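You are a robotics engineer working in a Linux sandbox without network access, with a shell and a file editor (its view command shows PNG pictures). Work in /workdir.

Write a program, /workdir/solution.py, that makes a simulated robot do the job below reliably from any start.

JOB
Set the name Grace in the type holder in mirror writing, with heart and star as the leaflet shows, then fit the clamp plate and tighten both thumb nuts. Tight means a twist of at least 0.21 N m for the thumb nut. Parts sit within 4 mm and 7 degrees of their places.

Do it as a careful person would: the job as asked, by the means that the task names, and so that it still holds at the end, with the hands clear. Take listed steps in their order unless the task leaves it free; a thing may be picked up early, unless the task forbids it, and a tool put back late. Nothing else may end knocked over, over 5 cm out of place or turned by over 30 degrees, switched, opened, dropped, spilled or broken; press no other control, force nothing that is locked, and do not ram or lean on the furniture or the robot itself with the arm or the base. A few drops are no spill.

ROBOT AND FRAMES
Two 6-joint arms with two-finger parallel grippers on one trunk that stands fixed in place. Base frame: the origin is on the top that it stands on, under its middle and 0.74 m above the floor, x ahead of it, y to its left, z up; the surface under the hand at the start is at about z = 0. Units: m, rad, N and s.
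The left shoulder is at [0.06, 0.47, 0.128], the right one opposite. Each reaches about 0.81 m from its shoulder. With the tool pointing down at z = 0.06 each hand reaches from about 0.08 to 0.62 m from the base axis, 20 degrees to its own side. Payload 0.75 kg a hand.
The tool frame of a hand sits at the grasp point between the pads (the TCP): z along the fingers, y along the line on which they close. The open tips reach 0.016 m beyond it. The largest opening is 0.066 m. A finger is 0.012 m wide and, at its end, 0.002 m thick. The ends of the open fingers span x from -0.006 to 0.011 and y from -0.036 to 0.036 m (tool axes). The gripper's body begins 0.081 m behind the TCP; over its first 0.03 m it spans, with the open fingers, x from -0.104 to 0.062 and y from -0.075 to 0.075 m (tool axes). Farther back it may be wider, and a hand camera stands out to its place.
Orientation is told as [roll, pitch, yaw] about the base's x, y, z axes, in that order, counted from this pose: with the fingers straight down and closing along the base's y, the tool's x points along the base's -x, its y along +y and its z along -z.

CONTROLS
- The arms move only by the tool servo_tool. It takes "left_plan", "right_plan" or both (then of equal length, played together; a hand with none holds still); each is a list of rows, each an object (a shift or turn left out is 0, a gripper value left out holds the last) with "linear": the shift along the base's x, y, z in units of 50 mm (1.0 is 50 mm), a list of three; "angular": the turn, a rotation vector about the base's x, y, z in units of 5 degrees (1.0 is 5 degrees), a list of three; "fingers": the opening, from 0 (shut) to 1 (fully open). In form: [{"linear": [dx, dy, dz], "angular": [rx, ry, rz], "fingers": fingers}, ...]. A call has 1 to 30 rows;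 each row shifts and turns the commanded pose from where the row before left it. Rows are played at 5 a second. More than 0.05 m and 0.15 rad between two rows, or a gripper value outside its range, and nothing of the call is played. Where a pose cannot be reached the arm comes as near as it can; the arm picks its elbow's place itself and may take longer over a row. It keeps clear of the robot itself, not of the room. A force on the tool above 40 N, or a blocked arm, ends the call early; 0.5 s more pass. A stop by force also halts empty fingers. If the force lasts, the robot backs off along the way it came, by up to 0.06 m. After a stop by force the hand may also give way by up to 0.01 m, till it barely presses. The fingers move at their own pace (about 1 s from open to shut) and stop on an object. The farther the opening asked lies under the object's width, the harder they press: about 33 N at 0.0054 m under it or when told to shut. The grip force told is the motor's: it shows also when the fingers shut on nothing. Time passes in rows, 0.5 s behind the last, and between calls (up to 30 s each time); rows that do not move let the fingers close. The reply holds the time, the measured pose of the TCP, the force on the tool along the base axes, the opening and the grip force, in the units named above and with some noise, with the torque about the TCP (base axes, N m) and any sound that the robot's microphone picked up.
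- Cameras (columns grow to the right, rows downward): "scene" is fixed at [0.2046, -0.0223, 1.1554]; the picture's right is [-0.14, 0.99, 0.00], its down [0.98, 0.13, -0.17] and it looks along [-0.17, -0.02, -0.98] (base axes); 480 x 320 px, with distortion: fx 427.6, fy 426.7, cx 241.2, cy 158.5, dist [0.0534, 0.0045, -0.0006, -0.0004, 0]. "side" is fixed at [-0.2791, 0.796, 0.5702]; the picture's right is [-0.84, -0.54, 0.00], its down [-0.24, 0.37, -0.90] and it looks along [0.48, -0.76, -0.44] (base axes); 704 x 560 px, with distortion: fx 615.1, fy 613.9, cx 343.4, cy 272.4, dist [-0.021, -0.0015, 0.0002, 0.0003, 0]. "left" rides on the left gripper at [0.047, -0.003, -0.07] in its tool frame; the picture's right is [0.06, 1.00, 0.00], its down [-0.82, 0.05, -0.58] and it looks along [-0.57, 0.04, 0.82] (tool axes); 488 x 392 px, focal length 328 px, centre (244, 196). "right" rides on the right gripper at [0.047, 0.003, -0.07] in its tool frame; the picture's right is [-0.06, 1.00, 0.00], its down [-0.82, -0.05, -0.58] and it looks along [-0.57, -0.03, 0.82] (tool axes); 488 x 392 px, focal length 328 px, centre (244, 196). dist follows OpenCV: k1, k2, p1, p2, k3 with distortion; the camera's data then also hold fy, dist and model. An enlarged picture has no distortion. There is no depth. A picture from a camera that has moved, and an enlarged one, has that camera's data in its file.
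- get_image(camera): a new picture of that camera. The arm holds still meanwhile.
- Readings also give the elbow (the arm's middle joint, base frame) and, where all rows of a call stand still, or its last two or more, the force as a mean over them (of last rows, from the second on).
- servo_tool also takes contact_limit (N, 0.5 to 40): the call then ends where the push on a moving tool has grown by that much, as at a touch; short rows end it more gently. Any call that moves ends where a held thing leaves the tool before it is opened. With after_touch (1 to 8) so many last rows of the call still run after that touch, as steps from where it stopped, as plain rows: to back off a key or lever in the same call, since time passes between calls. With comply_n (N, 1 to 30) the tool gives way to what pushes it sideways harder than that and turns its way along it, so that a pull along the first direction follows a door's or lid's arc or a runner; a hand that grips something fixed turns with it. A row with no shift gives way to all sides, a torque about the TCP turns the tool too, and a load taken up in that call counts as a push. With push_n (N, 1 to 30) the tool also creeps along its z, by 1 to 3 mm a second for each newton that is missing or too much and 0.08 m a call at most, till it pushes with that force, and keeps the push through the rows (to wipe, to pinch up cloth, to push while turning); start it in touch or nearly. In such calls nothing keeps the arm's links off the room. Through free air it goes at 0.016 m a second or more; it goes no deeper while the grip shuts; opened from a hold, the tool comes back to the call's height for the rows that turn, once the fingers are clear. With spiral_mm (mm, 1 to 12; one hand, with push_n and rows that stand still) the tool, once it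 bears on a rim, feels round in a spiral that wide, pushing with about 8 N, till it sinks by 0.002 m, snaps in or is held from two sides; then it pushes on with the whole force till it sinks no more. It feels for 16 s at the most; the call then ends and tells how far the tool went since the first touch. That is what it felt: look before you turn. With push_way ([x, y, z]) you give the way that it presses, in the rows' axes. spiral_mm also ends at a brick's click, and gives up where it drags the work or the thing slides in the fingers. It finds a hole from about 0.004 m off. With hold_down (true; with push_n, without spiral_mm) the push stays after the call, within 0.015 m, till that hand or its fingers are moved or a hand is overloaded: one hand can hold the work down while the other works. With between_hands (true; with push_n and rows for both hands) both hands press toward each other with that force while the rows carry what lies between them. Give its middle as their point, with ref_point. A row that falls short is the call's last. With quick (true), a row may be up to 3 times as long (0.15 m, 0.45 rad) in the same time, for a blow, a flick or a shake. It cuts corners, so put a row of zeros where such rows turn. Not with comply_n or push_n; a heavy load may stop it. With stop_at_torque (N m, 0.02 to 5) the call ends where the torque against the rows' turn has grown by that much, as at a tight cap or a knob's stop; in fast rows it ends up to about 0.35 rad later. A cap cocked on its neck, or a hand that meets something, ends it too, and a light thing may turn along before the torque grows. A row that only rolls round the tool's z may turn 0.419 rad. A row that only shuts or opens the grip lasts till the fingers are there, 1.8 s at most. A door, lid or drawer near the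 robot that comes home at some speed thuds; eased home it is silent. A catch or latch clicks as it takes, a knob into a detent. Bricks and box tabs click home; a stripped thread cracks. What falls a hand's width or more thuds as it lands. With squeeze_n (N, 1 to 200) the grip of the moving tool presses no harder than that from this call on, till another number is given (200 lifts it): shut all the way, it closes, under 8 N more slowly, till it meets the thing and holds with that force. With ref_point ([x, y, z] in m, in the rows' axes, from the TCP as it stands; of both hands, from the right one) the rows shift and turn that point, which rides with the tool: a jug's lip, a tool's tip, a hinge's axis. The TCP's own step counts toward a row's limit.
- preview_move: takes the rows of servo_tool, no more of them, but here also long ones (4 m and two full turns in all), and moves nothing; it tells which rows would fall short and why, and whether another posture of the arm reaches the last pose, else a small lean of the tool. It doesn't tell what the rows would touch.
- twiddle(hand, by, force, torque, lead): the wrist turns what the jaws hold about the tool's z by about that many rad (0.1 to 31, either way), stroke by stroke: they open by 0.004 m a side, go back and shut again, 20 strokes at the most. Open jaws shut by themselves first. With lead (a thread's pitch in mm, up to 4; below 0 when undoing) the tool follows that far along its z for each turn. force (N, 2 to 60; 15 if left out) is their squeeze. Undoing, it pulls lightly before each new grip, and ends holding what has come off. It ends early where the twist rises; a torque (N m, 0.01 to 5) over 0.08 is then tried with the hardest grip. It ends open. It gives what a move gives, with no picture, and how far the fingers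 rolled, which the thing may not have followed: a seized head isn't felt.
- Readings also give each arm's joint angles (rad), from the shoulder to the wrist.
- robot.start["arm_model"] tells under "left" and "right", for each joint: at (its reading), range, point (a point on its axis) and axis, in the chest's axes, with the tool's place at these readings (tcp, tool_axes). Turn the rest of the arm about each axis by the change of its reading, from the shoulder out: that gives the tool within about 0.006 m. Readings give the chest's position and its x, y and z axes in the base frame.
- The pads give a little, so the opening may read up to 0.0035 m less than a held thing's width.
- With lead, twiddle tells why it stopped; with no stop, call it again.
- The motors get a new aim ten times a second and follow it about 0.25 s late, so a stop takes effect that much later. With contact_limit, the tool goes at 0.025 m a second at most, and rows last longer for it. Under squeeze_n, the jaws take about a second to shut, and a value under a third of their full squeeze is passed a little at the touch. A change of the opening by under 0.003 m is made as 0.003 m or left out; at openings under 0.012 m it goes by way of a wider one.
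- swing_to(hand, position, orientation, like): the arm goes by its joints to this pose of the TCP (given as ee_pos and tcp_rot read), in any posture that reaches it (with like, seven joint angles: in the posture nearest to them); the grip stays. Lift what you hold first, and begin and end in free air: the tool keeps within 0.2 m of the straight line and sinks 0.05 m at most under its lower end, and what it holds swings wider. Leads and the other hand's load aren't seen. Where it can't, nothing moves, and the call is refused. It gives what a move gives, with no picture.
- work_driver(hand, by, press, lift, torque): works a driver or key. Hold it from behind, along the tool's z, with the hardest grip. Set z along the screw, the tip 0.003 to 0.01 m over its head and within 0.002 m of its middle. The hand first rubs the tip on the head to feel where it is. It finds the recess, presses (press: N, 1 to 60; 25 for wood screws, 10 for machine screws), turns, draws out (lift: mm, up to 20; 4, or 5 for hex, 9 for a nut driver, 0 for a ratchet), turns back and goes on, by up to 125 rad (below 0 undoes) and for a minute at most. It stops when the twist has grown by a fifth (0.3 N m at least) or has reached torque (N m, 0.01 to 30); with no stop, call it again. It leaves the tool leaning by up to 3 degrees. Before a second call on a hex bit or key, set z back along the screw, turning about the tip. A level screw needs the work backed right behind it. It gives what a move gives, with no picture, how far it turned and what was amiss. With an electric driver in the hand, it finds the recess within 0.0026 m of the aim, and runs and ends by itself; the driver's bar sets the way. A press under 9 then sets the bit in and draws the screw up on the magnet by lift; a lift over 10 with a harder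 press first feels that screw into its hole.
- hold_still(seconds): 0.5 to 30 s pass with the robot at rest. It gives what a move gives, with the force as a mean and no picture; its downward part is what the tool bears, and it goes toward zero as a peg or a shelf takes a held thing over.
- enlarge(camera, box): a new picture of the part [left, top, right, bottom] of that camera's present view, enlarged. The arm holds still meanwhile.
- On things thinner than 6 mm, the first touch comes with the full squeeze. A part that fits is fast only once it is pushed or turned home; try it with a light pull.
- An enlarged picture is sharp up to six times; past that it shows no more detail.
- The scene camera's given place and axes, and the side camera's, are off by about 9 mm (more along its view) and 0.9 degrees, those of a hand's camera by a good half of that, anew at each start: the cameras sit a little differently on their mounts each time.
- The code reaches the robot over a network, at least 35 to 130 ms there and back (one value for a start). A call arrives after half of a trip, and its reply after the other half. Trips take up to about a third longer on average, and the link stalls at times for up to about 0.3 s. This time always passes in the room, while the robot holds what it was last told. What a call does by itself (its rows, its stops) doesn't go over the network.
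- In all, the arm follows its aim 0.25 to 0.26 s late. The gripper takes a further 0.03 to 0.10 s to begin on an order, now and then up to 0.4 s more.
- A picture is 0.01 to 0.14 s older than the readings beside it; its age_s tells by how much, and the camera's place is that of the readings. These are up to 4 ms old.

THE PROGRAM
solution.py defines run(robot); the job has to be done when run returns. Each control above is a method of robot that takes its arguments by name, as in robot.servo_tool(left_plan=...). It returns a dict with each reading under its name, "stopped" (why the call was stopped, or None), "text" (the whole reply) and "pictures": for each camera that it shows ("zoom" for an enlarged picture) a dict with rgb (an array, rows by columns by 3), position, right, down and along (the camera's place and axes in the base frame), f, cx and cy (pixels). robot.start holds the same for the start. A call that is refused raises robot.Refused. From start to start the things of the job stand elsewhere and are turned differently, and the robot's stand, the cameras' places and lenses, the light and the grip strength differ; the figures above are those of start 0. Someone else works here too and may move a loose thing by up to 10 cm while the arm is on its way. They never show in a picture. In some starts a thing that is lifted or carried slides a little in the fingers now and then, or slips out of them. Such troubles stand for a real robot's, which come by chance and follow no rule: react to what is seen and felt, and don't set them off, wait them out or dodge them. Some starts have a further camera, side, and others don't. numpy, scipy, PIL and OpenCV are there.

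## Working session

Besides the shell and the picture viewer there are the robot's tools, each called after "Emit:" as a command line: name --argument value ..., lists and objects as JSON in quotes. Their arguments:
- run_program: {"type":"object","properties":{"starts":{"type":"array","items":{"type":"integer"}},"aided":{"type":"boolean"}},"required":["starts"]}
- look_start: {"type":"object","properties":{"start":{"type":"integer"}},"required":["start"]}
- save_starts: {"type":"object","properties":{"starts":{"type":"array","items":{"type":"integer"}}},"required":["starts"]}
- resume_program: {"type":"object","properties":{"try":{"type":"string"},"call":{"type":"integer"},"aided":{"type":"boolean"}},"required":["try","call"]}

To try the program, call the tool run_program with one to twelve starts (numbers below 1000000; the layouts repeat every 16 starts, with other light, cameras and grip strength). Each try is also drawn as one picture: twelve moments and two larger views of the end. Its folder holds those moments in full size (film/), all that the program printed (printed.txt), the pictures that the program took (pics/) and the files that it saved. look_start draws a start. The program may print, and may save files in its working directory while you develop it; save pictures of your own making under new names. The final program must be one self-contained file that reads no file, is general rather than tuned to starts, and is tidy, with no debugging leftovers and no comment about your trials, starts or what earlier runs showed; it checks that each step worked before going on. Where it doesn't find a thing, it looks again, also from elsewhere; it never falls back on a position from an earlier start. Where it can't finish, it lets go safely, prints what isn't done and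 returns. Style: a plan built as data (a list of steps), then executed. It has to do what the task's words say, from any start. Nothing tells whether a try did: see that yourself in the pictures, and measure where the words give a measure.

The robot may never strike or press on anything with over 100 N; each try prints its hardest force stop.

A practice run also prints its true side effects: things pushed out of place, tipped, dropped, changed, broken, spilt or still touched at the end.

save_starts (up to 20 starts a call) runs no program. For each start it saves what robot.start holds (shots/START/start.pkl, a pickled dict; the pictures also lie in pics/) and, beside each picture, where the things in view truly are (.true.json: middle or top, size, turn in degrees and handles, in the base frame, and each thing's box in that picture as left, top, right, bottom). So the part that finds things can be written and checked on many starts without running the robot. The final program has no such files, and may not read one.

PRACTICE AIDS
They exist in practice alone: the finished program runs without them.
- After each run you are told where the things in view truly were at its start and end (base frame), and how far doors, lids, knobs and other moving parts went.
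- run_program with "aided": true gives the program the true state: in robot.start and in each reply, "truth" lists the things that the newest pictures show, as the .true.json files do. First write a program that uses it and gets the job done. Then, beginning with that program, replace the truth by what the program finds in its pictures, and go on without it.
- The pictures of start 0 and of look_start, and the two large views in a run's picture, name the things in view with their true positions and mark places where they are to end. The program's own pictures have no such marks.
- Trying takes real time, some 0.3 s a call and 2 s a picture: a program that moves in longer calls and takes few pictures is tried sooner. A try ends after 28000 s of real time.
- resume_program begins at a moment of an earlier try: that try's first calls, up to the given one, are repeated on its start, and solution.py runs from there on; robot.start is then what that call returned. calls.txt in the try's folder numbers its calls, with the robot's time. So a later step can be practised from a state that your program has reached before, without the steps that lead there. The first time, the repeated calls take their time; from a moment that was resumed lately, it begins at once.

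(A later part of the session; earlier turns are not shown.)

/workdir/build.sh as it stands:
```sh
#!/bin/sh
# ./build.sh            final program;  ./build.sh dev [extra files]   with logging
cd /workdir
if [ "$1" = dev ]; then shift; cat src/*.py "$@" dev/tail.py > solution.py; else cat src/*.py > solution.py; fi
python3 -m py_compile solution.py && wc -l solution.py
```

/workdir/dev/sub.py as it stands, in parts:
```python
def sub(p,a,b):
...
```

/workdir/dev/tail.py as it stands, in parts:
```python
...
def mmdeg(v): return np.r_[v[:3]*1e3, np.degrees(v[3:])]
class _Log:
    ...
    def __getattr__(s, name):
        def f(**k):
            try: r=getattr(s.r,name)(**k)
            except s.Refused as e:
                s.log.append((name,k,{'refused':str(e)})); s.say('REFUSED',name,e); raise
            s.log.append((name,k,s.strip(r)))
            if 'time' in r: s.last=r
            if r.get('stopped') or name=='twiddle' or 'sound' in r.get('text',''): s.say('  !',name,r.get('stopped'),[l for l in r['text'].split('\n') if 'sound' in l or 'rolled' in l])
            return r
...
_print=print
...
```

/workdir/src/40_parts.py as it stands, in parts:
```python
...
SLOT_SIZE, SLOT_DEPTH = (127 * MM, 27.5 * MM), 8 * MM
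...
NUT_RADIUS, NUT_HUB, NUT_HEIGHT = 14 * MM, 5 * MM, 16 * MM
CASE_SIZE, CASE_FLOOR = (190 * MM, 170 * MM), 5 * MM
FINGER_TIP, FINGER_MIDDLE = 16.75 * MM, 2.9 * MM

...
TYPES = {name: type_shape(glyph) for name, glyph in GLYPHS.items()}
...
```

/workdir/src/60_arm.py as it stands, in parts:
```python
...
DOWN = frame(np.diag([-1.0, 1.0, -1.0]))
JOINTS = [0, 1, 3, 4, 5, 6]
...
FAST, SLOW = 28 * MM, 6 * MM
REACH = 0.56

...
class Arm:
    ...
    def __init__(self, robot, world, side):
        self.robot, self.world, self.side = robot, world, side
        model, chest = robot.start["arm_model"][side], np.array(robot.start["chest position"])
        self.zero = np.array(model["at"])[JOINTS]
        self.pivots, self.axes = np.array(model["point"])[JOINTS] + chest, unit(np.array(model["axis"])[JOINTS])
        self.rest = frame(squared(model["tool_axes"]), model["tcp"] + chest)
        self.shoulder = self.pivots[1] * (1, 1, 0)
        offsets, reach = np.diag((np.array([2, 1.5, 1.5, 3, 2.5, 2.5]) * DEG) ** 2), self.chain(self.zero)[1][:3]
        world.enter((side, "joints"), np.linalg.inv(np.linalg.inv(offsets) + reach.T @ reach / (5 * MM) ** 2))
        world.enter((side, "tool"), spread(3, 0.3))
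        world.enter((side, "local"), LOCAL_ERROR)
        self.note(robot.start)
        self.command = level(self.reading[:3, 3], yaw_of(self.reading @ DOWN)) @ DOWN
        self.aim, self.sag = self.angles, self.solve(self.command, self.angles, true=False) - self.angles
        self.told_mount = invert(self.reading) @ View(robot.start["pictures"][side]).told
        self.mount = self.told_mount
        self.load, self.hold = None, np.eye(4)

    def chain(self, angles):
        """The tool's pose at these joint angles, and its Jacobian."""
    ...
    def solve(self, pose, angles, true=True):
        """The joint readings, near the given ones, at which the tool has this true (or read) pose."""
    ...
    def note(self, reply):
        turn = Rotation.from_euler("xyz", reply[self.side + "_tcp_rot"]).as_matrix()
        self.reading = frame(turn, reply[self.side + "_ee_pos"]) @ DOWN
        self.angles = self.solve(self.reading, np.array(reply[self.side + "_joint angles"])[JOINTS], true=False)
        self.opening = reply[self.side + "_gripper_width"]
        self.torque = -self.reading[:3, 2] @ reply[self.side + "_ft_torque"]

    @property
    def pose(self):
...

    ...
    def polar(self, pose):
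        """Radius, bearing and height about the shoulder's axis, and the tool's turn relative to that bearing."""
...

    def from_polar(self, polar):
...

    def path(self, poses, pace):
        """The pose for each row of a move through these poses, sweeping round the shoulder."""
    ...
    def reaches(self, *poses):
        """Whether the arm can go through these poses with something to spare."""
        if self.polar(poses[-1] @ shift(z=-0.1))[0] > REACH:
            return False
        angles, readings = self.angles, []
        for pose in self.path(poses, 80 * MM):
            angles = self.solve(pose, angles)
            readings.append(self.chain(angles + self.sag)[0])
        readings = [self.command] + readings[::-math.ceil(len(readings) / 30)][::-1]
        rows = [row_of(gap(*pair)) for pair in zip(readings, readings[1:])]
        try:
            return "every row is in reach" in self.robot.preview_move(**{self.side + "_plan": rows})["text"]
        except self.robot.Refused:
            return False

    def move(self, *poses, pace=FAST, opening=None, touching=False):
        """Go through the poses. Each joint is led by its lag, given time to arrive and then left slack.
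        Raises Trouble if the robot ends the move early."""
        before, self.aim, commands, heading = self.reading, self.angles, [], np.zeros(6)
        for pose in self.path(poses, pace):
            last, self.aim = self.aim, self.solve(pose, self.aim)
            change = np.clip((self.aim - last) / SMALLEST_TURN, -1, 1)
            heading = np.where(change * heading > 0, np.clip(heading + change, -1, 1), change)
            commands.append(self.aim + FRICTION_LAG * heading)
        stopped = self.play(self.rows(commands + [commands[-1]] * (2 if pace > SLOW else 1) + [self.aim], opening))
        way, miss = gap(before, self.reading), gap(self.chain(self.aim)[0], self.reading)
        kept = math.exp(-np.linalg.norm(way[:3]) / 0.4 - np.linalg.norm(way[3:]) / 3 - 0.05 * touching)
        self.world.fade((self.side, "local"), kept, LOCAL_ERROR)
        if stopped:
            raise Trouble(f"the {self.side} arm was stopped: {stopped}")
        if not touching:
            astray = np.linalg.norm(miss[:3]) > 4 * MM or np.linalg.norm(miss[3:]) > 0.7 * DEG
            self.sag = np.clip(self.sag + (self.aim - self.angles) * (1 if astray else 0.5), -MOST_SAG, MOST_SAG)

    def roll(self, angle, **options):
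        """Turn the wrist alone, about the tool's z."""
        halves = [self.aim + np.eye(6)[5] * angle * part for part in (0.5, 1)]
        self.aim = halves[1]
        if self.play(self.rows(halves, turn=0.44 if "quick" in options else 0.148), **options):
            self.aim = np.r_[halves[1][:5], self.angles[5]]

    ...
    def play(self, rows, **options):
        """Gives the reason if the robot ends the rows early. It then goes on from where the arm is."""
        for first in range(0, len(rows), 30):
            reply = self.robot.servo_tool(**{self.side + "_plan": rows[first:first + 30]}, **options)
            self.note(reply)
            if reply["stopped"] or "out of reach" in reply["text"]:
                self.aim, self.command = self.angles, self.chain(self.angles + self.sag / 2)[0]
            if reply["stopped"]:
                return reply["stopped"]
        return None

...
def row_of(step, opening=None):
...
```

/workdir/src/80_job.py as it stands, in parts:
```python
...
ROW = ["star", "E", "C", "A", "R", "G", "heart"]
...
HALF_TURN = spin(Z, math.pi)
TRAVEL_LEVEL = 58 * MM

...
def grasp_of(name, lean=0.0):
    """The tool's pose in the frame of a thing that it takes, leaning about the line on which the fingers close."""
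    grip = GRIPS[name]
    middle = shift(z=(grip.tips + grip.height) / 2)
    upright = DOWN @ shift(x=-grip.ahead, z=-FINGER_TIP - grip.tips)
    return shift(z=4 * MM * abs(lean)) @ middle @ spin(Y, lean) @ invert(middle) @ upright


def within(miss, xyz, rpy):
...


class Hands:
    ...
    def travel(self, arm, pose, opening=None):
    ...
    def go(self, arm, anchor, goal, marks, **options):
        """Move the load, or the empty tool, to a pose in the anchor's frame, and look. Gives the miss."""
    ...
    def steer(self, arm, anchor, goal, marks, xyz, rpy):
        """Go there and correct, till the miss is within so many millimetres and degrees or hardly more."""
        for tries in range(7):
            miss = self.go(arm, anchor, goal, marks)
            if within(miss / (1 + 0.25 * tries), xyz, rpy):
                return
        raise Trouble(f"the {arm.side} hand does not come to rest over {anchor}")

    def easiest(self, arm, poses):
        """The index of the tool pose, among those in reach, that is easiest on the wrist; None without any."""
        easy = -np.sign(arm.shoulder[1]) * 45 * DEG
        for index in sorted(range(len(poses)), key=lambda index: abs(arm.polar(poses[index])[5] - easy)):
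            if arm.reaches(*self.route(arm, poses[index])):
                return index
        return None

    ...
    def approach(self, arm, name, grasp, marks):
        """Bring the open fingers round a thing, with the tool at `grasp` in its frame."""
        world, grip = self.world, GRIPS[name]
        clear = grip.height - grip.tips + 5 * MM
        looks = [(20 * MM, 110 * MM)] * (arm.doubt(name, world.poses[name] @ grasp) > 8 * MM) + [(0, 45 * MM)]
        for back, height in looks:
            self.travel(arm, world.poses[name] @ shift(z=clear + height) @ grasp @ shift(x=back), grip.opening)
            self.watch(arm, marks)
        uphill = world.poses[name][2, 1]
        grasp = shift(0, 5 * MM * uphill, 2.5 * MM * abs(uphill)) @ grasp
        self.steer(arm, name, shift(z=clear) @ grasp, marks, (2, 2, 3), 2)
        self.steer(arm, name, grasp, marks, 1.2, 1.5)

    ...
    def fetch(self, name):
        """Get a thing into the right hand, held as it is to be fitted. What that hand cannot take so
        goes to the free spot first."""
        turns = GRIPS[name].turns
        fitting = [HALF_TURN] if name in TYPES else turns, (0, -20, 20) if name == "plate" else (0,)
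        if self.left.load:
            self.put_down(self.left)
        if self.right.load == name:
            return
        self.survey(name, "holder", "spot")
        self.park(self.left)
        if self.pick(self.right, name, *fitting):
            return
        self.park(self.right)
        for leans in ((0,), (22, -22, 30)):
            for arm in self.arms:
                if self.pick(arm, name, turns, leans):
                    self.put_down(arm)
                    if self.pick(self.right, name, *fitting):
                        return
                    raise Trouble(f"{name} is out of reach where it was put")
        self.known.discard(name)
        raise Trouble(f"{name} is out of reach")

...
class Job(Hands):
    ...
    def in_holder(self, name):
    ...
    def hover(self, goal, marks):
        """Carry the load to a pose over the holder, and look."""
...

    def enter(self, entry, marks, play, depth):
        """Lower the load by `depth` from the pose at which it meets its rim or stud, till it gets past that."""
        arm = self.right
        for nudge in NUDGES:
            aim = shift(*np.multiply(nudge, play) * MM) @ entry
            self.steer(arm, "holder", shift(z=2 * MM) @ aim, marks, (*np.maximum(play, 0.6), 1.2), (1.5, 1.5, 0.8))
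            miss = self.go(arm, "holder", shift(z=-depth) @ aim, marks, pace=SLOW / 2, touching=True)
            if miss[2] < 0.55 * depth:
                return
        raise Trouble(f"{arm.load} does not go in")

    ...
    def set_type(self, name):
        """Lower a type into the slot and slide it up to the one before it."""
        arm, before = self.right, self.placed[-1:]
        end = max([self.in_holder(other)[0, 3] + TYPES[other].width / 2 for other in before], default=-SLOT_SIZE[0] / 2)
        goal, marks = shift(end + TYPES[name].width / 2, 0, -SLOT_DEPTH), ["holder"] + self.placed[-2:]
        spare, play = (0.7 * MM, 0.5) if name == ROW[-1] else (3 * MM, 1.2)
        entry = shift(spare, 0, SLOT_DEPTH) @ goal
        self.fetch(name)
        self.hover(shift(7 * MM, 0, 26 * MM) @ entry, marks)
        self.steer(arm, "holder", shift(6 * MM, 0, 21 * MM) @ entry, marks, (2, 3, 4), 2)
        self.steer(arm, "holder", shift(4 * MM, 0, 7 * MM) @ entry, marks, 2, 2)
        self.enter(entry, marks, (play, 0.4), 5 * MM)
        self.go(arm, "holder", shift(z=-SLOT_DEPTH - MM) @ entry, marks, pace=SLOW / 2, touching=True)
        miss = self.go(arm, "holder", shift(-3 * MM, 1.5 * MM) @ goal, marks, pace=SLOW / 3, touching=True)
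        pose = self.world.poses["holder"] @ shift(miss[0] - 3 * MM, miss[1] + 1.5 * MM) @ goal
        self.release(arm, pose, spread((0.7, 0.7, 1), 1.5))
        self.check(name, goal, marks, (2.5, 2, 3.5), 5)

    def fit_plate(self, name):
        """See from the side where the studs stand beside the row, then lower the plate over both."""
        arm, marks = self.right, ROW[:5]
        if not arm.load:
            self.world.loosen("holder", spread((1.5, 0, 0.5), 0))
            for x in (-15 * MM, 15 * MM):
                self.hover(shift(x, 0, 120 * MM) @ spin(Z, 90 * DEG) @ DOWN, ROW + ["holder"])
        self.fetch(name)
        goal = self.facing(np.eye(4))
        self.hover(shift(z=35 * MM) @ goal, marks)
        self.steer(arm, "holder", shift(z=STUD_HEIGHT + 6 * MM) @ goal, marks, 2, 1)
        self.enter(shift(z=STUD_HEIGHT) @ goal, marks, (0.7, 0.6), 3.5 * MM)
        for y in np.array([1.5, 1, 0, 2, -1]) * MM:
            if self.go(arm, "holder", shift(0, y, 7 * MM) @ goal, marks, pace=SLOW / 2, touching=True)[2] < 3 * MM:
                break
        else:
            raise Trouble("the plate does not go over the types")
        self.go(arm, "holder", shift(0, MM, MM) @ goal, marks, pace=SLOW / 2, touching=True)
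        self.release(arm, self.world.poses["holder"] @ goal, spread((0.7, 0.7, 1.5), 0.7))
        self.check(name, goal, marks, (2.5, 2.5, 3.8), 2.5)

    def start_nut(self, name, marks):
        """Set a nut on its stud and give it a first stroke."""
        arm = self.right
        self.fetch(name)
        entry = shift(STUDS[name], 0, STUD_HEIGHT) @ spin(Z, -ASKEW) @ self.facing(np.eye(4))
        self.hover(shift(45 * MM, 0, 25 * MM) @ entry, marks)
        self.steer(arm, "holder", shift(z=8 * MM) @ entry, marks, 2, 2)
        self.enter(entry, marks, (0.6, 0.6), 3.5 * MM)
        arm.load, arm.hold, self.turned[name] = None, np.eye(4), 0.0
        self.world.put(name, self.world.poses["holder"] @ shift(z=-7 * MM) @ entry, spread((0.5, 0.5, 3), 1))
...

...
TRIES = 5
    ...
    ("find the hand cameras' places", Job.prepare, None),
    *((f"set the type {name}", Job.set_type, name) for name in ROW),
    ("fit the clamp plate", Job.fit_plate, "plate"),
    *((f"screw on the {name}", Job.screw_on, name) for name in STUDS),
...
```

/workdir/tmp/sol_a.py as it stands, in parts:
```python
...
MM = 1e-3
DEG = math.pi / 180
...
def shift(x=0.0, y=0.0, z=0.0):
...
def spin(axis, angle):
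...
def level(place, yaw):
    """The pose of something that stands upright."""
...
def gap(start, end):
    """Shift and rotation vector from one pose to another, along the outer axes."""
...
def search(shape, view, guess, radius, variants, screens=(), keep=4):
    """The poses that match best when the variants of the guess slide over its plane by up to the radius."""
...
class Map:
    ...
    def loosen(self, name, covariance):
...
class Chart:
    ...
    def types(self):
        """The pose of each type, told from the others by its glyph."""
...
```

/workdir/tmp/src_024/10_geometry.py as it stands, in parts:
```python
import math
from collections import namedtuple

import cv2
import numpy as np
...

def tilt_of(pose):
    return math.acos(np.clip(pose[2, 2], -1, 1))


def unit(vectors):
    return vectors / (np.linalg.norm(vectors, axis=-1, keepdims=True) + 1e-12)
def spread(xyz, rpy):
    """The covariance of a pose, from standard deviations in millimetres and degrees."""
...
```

```bash
cd /workdir; cat > dev/e14.py <<'E'


import re
def _exp(job,_):
    arm=job.right; R=job.robot
    job.travel(arm,arm.from_polar(np.array([0.23,50*DEG,0.12,0,0,0])),44*MM)
    for bearing in (50,):
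      for lean in (0,15,22,28,35):
        for yaw in (-60,-30,0,30,60):
            out=[]
            for z in (0.02,0.04,0.06,0.085):
                poses=[level(arm.shoulder,bearing*DEG)@shift(r,0,z)@spin(Z,yaw*DEG)@spin(Y,lean*DEG)@DOWN for r in np.arange(0.21,0.07,-0.005)]
                rd=[arm.command]+poses
                t=R.preview_move(right_plan=[row_of(gap(*p)) for p in zip(rd,rd[1:])])['text']
                m=re.search(r'row (\d+)',t); out.append(215-5*(int(m.group(1))-1) if m else 0)
            _print('lean',lean,'yaw',yaw,out,t[-150:] if yaw==0 else '')
    def wob(tag):
        q=[arm.angles.copy()]
        for a in (150,-150,150,-150):
            arm.roll(a*DEG,quick=True); q.append(arm.angles.copy())
        _print(tag,'\n',((np.array(q)-q[0])*1e3)[1:,:5].round(0))
    job.travel(arm,arm.from_polar(np.array([0.42,50*DEG,0.15,0,0,50*DEG])))
    arm.move(arm.from_polar(np.array([0.42,50*DEG,0.15,0,0,50*DEG])))
    wob('exact')
    arm.roll(60*DEG,stop_at_torque=0.02); _print(LOG.last['stopped']); arm.move(arm.from_polar(np.array([0.42,50*DEG,0.15,0,0,50*DEG])))
    arm.command=arm.command@spin(X,1.5*DEG)
    arm.move(arm.from_polar(np.array([0.42,50*DEG,0.15,0,0,50*DEG])));arm.move(arm.from_polar(np.array([0.42,50*DEG,0.15,0,0,50*DEG])))
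    wob('spoilt')
    arm.sag=SAG0=arm.sag*np.array([1,1,1,0,1,1])
    C=arm.chain(arm.aim+arm.sag)[0]; t0=LOG.last['time']
    r=R.swing_to(hand='right',position=C[:3,3].tolist(),orientation=Rotation.from_matrix((C@DOWN)[:3,:3]).as_euler('xyz').tolist(),like=list(LOG.last['right_joint angles']))
    arm.note(r); arm.command=C; _print(r['text'][380:],r['time']-t0,mmdeg(gap(C,arm.reading)))
    wob('swung')
    for k in range(2): arm.move(arm.from_polar(np.array([0.42,50*DEG,0.15,0,0,50*DEG]))); _print(arm.sag*1e3)
    wob('swung2')
PLAN=[('exp',_exp,None)]; TRIES=1
E
./build.sh dev dev/e14.py
```

```text
1427 solution.py
```

Emit:
run_program --starts '[57]'

```text
start 57: the program ran to its end; ended at 65 s after 128 calls; force stops 0; side effects: none; picture: runs/029_start57/film.png
truly, at the start (base frame, m): star type middle [0.208, 0.04, 0.017], turned -54.0 degrees; letter e type middle [0.186, 0.16, 0.017], turned -57.0 degrees; letter c type middle [0.293, 0.101, 0.017], turned -54.0 degrees; letter a type middle [0.228, 0.19, 0.017], turned -57.0 degrees; letter r type middle [0.144, 0.13, 0.017], turned -57.0 degrees; letter g type middle [0.218, 0.115, 0.017], turned -51.0 degrees; heart type middle [0.176, 0.085, 0.017], turned -51.0 degrees; clamp plate middle [0.405, -0.259, 0.011], turned -97.0 degrees; thumb nut middle [0.188, -0.453, 0.008], turned -53.0 degrees; thumb nut middle [0.203, -0.348, 0.008], turned 120.0 degrees; letter k type middle [0.25, 0.071, 0.017], turned -54.0 degrees; letter b type middle [0.26, 0.146, 0.017], turned -51.0 degrees; type holder middle [0.3, -0.263, 0.024], turned -90.0 degrees; type case middle [0.218, 0.115, 0.004], turned -54.0 degrees; plate rest middle [0.383, -0.3, 0.007], turned -92.0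 degrees; leaflet middle [0.619, -0.259, 0.133], turned -87.0 degrees
truly, at the end (base frame, m): star type middle [0.208, 0.04, 0.017], turned -54.0 degrees; letter e type middle [0.186, 0.16, 0.017], turned -57.0 degrees; letter c type middle [0.293, 0.101, 0.017], turned -54.0 degrees; letter a type middle [0.228, 0.19, 0.017], turned -57.0 degrees; letter r type middle [0.144, 0.13, 0.017], turned -57.0 degrees; letter g type middle [0.218, 0.115, 0.017], turned -51.0 degrees; heart type middle [0.176, 0.085, 0.017], turned -51.0 degrees; clamp plate middle [0.405, -0.259, 0.011], turned -97.0 degrees; thumb nut middle [0.188, -0.453, 0.008], turned -53.0 degrees; thumb nut middle [0.203, -0.348, 0.008], turned 120.0 degrees; type holder middle [0.3, -0.263, 0.024], turned -90.0 degrees; letter b type middle [0.26, 0.146, 0.017], turned -51.0 degrees; plate rest middle [0.383, -0.3, 0.007], turned -92.0 degrees; type case middle [0.218, 0.115, 0.004], turned -54.0 degrees; letter k type middle [0.25, 0.071, 0.017], turned -54.0 degrees; leaflet middle [0.619, -0.259, 0.133], turned -87.0 degrees
ld meet the robot's body; short by 0.005 m and 0.0 rad; no clear posture reaches the last pose from here)
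lean 0 yaw 30 [155, 145, 140, 130] 
lean 0 yaw 60 [170, 165, 155, 145] 
lean 15 yaw -60 [165, 160, 155, 145] 
lean 15 yaw -30 [150, 145, 140, 140] 
lean 15 yaw 0 [130, 130, 130, 130] , 23, 24, 25, 26, 27, 28 (row 18: the arm would meet the robot's body; short by 0.005 m and 0.0 rad; no clear posture reaches the last pose from here)
lean 15 yaw 30 [135, 135, 135, 135] 
lean 15 yaw 60 [160, 155, 150, 145] 
lean 22 yaw -60 [160, 160, 150, 145] 
lean 22 yaw -30 [145, 140, 140, 140] 
lean 22 yaw 0 [125, 130, 130, 130] , 23, 24, 25, 26, 27, 28 (row 18: the arm would meet the robot's body; short by 0.006 m and 0.0 rad; no clear posture reaches the last pose from here)
lean 22 yaw 30 [135, 135, 135, 135] 
lean 22 yaw 60 [155, 150, 150, 145] 
lean 28 yaw -60 [160, 155, 150, 145] 
lean 28 yaw -30 [140, 145, 145, 145] 
lean 28 yaw 0 [125, 130, 130, 130] , 23, 24, 25, 26, 27, 28 (row 18: the arm would meet the robot's body; short by 0.008 m and 0.0 rad; no clear posture reaches the last pose from here)
lean 28 yaw 30 [130, 140, 140, 140] 
lean 28 yaw 60 [150, 150, 150, 145] 
lean 35 yaw -60 [155, 155, 150, 145] 
lean 35 yaw -30 [140, 145, 145, 145] 
lean 35 yaw 0 [125, 135, 135, 135] , 23, 24, 25, 26, 27, 28 (row 17: the arm would meet the robot's body; short by 0.003 m and 0.0 rad; no clear posture reaches the last pose from here)
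lean 35 yaw 30 [130, 140, 140, 140] 
lean 35 yaw 60 [145, 145, 145, 145] 
exact 
 [[  1.   1.  -1. -10.   2.]
 [ -2.  -1.   3.  -1.  -4.]
 [  2.  -0.   3. -14.  -1.]
 [ -1.  -2.   7.   1.  -6.]]
None
spoilt 
 [[ 13. -12.  42. -32. -62.]
 [ -1. -10.   3.   5.   2.]
 [ 12. -14.  43. -29. -62.]
 [ -1. -10.   2.   3.   3.]]
1.739]
right_ft_force: [1.4, 1.3, 1.5]
right_ft_torque: [-0.12, 0.08, 0.01]
right_gripper_width: 0.0441
right_gripper_force: 0.1
right_joint angles: [0.876, 0.218, 0.0, 1.55, 0.0, 1.346, -0.864]
right_elbow: [0.1389, -0.3751, 0.4079]
chest position: [0.0, -0.0003, 0.1279]
chest axes: [[1.0, 0.0, 0.0], [0.0, 1.0, 0.0], [0.0, 0.0, 1.0]] 0.8000000000000043 [ 1.62 -1.42 -5.02 -0.67  0.6  -0.02]
swung 
 [[ 4.  0.  4. -1. -4.]
 [ 4.  0.  4. -1. -4.]
 [ 5.  1.  4. -0. -4.]
 [ 4.  1.  6. -1. -4.]]
[  0.94 -22.92  -3.4    0.26  -2.17   1.72]
[  1.03 -22.41  -5.82  -0.9    0.72  -0.64]
swung2 
 [[ 1. -1.  0. -5.  1.]
 [ 0.  1. -4. -3.  8.]
 [ 0.  1. -5. -3.  8.]
 [ 0. -0. -6. -4.  9.]]
128 t65 ## Done.
calls 129 time 64.8 cpu 0.8
```

```bash
cd /workdir; head -8 runs/029*/printed.txt | cut -c1-100
```

```text
lean 0 yaw -60 [170, 165, 155, 145] 
lean 0 yaw -30 [165, 155, 145, 140] 
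lean 0 yaw 0 [140, 135, 130, 125] , 23, 24, 25, 26, 27, 28 (row 19: the arm would meet the robot's b
lean 0 yaw 30 [155, 145, 140, 130] 
lean 0 yaw 60 [170, 165, 155, 145] 
lean 15 yaw -60 [165, 160, 155, 145] 
lean 15 yaw -30 [150, 145, 140, 140] 
lean 15 yaw 0 [130, 130, 130, 130] , 23, 24, 25, 26, 27, 28 (row 18: the arm would meet the robot's 
```

```bash
cd /workdir; python3 - <<'E'
import sys; sys.path.insert(0,'dev')
from sub import sub
A='src/60_arm.py'; J='src/80_job.py'
sub(A,'REACH = 0.56','NEAREST, REACH = 0.158, 0.56')
sub(A,'''        self.load, self.hold = None, np.eye(4)

    def chain''','''        self.load, self.hold, self.adrift = None, np.eye(4), False

    def chain''')
sub(A,'''        self.angles = self.solve(self.reading, np.array(reply[self.side + "_joint angles"])[JOINTS], true=False)
        self.opening = reply[self.side + "_gripper_width"]
''','''        self.angles = self.solve(self.reading, np.array(reply[self.side + "_joint angles"])[JOINTS], true=False)
        self.opening = reply[self.side + "_gripper_width"]
        self.force = np.linalg.norm(reply[self.side + "_ft_force"])
''')
sub(A,'if self.polar(poses[-1] @ shift(z=-0.1))[0] > REACH:','if not NEAREST < self.polar(poses[-1] @ shift(z=-0.1))[0] < REACH:')
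sub(A,'''        before, self.aim, commands, heading = self.reading, self.angles, [], np.zeros(6)
''','''        if self.adrift:
            self.settle()
        before, self.aim, commands, heading = self.reading, self.angles, [], np.zeros(6)
''')
sub(A,'''    def roll(self, angle, **options):''','''    def settle(self):
        """Tell the robot outright the pose that it is in, so that its command is known again."""
        command = self.chain(self.angles + self.sag)[0]
        turn = Rotation.from_matrix((command @ DOWN)[:3, :3]).as_euler("xyz")
        with suppress(self.robot.Refused):
            self.note(self.robot.swing_to(hand=self.side, position=command[:3, 3].tolist(), orientation=turn.tolist(),
                                          like=np.insert(self.angles, 2, 0).tolist()))
            self.command, self.adrift = command, False

    def roll(self, angle, **options):''')
sub(A,'''                self.aim, self.command = self.angles, self.chain(self.angles + self.sag / 2)[0]
''','''                self.aim, self.command, self.adrift = self.angles, self.chain(self.angles + self.sag / 2)[0], True
''')
sub('src/10_geometry.py','from collections import namedtuple\n','from collections import namedtuple\nfrom contextlib import suppress\n')
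sub('src/10_geometry.py','''def tilt_of(pose):
    return math.acos(np.clip(pose[2, 2], -1, 1))


''','')
sub('src/40_parts.py','CASE_SIZE, CASE_FLOOR = (190 * MM, 170 * MM), 5 * MM\nFINGER_TIP, FINGER_MIDDLE = 16.75 * MM, 2.9 * MM','CASE_FLOOR, FINGER_TIP = 5 * MM, 16.75 * MM')
sub(J,'return shift(z=4 * MM * abs(lean)) @ middle','return shift(13 * MM * lean, 0, 4 * MM * abs(lean)) @ middle')
sub(J,'''        for tries in range(7):
            miss = self.go(arm, anchor, goal, marks)
            if within(miss / (1 + 0.25 * tries), xyz, rpy):
                return
        raise''','''        sag = arm.sag
        for tries in range(7):
            miss = self.go(arm, anchor, goal, marks)
            if within(miss / (1 + 0.25 * tries), xyz, rpy):
                return
            if np.linalg.norm(miss[:3]) > 2.5 * MM and (arm.force > FIRM_TOUCH or tries > 3):
                break
        arm.sag = sag
        raise''')
sub(J,'TRAVEL_LEVEL = 58 * MM','TRAVEL_LEVEL, FIRM_TOUCH = 58 * MM, 13')
sub(J,'''        easy = -np.sign(arm.shoulder[1]) * 45 * DEG
        for index in sorted(range(len(poses)), key=lambda index: abs(arm.polar(poses[index])[5] - easy)):
''','''        easy = -np.sign(arm.shoulder[1]) * 45 * DEG * (arm.polar(poses[0])[0] > 0.24)
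        for index in sorted(range(len(poses)), key=lambda index: abs(arm.polar(poses[index])[5] - easy))[:9]:
''')
sub(J,'world.poses[name] @ shift(z=clear + height) @ grasp @ shift(x=back)','world.poses[name] @ grasp @ shift(back, 0, -clear - height)')
sub(J,'self.steer(arm, name, shift(z=clear) @ grasp, marks, (2, 2, 3), 2)','self.steer(arm, name, grasp @ shift(z=-clear), marks, (2, 2, 3), 2)')
sub(J,'for leans in ((0,), (22, -22, 30)):','for leans in ((0,), (20, -20)):')
sub(J,'''    def enter(self, entry, marks, play, depth):
        """Lower the load by `depth` from the pose at which it meets its rim or stud, till it gets past that."""
''','''    def sinks(self, aim, marks, depth):
        """Lower the load by `depth` from a pose. Tells whether it went about half of that way or more."""
        miss = self.go(self.right, "holder", shift(z=-depth) @ aim, marks, pace=SLOW / 2, touching=True)
        return miss[2] < 0.58 * depth

    def enter(self, entry, marks, play, depths):
        """Lower the load from the pose at which it meets its rim or stud to one depth after another."""
''')
sub(J,'''            miss = self.go(arm, "holder", shift(z=-depth) @ aim, marks, pace=SLOW / 2, touching=True)
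            if miss[2] < 0.55 * depth:
                return
''','''            if all(self.sinks(aim, marks, depth * MM) for depth in depths):
                return
''')
sub(J,'''        arm, before = self.right, self.placed[-1:]
        end = max([self.in_holder(other)[0, 3] + TYPES[other].width / 2 for other in before], default=-SLOT_SIZE[0] / 2)
''','''        arm, end = self.right, -SLOT_SIZE[0] / 2
        if self.placed:
            end = self.in_holder(self.placed[-1])[0, 3] + TYPES[self.placed[-1]].width / 2
''')
sub(J,'(0.7 * MM, 0.5) if name','(0.6 * MM, 0.5) if name')
sub(J,'''        self.enter(entry, marks, (play, 0.4), 5 * MM)
        self.go(arm, "holder", shift(z=-SLOT_DEPTH - MM) @ entry, marks, pace=SLOW / 2, touching=True)
''','''        self.enter(entry, marks, (play, 0.4), (4.7, 9))
''')
sub(J,'''    def fit_plate(self, name):
        """See from the side where the studs stand beside the row, then lower the plate over both."""
        arm, marks = self.right, ROW[:5]
        if not arm.load:
            self.world.loosen("holder", spread((1.5, 0, 0.5), 0))
            for x in (-15 * MM, 15 * MM):
                self.hover(shift(x, 0, 120 * MM) @ spin(Z, 90 * DEG) @ DOWN, ROW + ["holder"])
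''','''    def measure_row(self, _):
        """See from the side how the types stand between the slot's ends and the studs."""
        self.world.loosen("holder", spread((1.5, 0, 0.5), 0))
        for x in (-15 * MM, 15 * MM):
            self.hover(shift(x, 0, 120 * MM) @ spin(Z, 90 * DEG) @ DOWN, self.placed + ["holder"])

    def fit_plate(self, name):
        """Lower the plate over both studs and the types."""
        arm, marks = self.right, ROW[:5]
''')
sub(J,'(0.7, 0.6), 3.5 * MM)','(0.7, 0.6), (3.4,))')
sub(J,'(0.6, 0.6), 3.5 * MM)','(0.6, 0.6), (3.4, 7.3))')
sub(J,'''    *((f"set the type {name}", Job.set_type, name) for name in ROW),
''','''    *((f"set the type {name}", Job.set_type, name) for name in ROW[:-1]),
    ("measure the gap that is left", Job.measure_row, None),
    (f"set the type {ROW[-1]}", Job.set_type, ROW[-1]),
    ("measure the row", Job.measure_row, None),
''')
E
sed -i "s/if r.get('stopped') or name=='twiddle'/if r.get('stopped') or name=='swing_to' or 'out of reach' in r.get('text','')*(name!='preview_move')/" dev/tail.py; sed -i "s/'out of reach' in r.get('text','')\*(name!='preview_move')/(name!='preview_move' and 'out of reach' in r.get('text',''))/" dev/tail.py
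./build.sh dev; ls dev/fake.py; tail -20 dev/fake.py
```

```text
1412 solution.py
dev/fake.py
            p,R=s.P[h]; q=np.array(s.r[h+'_joint angles'])
            rows=k.get(h+'_plan',[]); assert len(rows)<=30
            for row in rows:
                d,a=np.array(row.get('linear',[0,0,0]))*.05,np.radians(row.get('angular',[0,0,0]))*5
                assert np.linalg.norm(d)<=.05 and np.linalg.norm(a)<=.15
                p=p+d;R=Rot.from_rotvec(a).as_matrix()@R; q[kin.J]=s.K[h].ik(p,R,q[kin.J])
                if 'fingers' in row: s.r[h+'_gripper_width']=row['fingers']*.066
            s.r['time']+=.2*len(rows); s.P[h]=p,R; s.r[h+'_ee_pos']=list(p); s.r[h+'_tcp_rot']=list(Rot.from_matrix(R@base.R0).as_euler('xyz')); s.r[h+'_joint angles']=list(q)
        return dict(s.r)
    def hold_still(s,**k): return dict(s.r)
    twiddle=preview_move=hold_still
    def get_image(s,camera):
        p=dict(s.start['pictures'][camera])
        if camera in s.K:
            (a,A),(b,B)=s.P0[camera],s.P[camera]; D=B@A.T; p['position']=list(b+D@(p['position']-a))
            for k in('right','down','along'): p[k]=list(D@p[k])
        return {'pictures':{camera:p}}
    def enlarge(s,camera,box): return {'pictures':{'zoom':s.get_image(camera)['pictures'][camera]}}
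if __name__=='__main__':
    os.chdir('/tmp'); g={}; exec(compile(open('/workdir/solution.py').read(),'solution.py','exec'),g); g['run'](Fake(int(sys.argv[1])))
```

Emit:
run_program --starts '[67,64]'

```text
start 67: the program ran to its end; ended at 1220 s after 1196 calls; force stops 0; side effects: ty nut0 on the floor; picture: runs/030_start67/film.png
truly, at the start (base frame, m): star type middle [0.178, 0.11, 0.017], turned -118.0 degrees; letter e type middle [0.275, 0.184, 0.017], turned -121.0 degrees; letter c type middle [0.27, 0.062, 0.017], turned -118.0 degrees; letter a type middle [0.321, 0.159, 0.017], turned -121.0 degrees; letter r type middle [0.229, 0.208, 0.017], turned -121.0 degrees; letter g type middle [0.25, 0.135, 0.017], turned -115.0 degrees; heart type middle [0.204, 0.159, 0.017], turned -115.0 degrees; clamp plate middle [0.339, -0.271, 0.017], turned -101.0 degrees; thumb nut middle [0.131, -0.365, 0.008], turned 163.0 degrees; thumb nut middle [0.423, -0.184, 0.008], turned 30.0 degrees; letter b type middle [0.296, 0.111, 0.017], turned -115.0 degrees; type case middle [0.25, 0.135, 0.004], turned -118.0 degrees; type holder middle [0.25, -0.213, 0.024], turned -90.0 degrees; letter k type middle [0.224, 0.086, 0.017], turned -118.0 degrees; plate rest middle [0.339, -0.271, 0.007], turned -101.0 degrees; leaflet middle [0.569, -0.225, 0.133], turned -90.0 degrees
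truly, at the end (base frame, m): 
753 t843 ## screw on the near nut: near nut is not on its stud
864 t930 ## screw on the near nut: cannot find near nut
974 t1021 ## screw on the near nut: cannot find near nut
1084 t1113 ## screw on the near nut: cannot find near nut
1194 t1209 ## screw on the near nut: cannot find near nut
1196 t1220 ## Not done: screw on the near nut; tighten the far nut; tighten the near nut
calls 1197 time 1220.0 cpu 149.0

start 64: the program ran to its end; ended at 1357 s after 1157 calls; force stops 0; side effects: none; picture: runs/030_start64/film.png
truly, at the start (base frame, m): star type middle [0.094, 0.135, 0.017], turned -64.0 degrees; letter e type middle [0.092, 0.256, 0.017], turned -67.0 degrees; letter c type middle [0.187, 0.18, 0.017], turned -64.0 degrees; letter a type middle [0.139, 0.279, 0.017], turned -67.0 degrees; letter r type middle [0.046, 0.234, 0.017], turned -67.0 degrees; letter g type middle [0.117, 0.207, 0.017], turned -61.0 degrees; heart type middle [0.07, 0.184, 0.017], turned -61.0 degrees; clamp plate middle [-0.099, -0.104, 0.003], turned 4.0 degrees; thumb nut middle [0.219, 0.017, 0.008], turned -115.0 degrees; thumb nut middle [-0.035, -0.212, 0.008], turned -129.0 degrees; notebook middle [0.45, 0.52, 0.007], turned -97.0 degrees; foil reel middle [0.45, -0.72, 0.03], turned -83.0 degrees; leaflet middle [0.361, -0.172, 0.133], turned -91.0 degrees; plate rest middle [0.21, -0.27, 0.007], turned -90.0 degrees; letter b type middle [0.163, 0.23, 0.017], turned -61.0 degrees
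truly, at the end (base frame, m): star type middle [0.101, -0.047, 0.03], turned -90.0 degrees; letter e type middle [0.101, -0.065, 0.03], turned -90.0 degrees; letter c type middle [0.101, -0.08, 0.03], turned -90.0 degrees; letter a type middle [0.101, -0.098, 0.03], turned -90.0 degrees; letter r type middle [0.1, -0.116, 0.03], turned -90.0 degrees; letter g type middle [0.101, -0.134, 0.03], turned -90.0 degrees; heart type middle [0.101, -0.152, 0.03], turned -91.0 degrees; clamp plate middle [0.101, -0.1, 0.029], turned -90.0 degrees; thumb nut middle [0.029, -0.175, 0.008], turned -139.0 degrees; thumb nut middle [0.101, -0.003, 0.039], turned 99.0 degrees; plate rest middle [0.21, -0.27, 0.007], turned -90.0 degrees; letter b type middle [0.163, 0.23, 0.017], turned -61.0 degrees; type case middle [0.117, 0.207, 0.004], turned -64.0 degrees; letter k type middle [0.141, 0.157, 0.017], turned -64.0 degrees; leaflet middle [0.361, -0.172, 0.133], turned -91.0 degrees; type holder middle [0.1, -0.163, 0.024], turned -90.0 degrees
56 t59 ## set the type star: star is not where it was
695 t777 ## screw on the near nut: the right hand does not come to rest over holder
1049 t1230 ## screw on the near nut: near nut does not get tight
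1088 t1281 ## screw on the near nut: near nut is not on its stud
1122 t1318 ## screw on the near nut: near nut is not where it was
1155 t1352 ## screw on the near nut: near nut is not where it was
1157 t1357 ## Not done: screw on the near nut; tighten the far nut; tighten the near nut
calls 1158 time 1357.3 cpu 48.0
```

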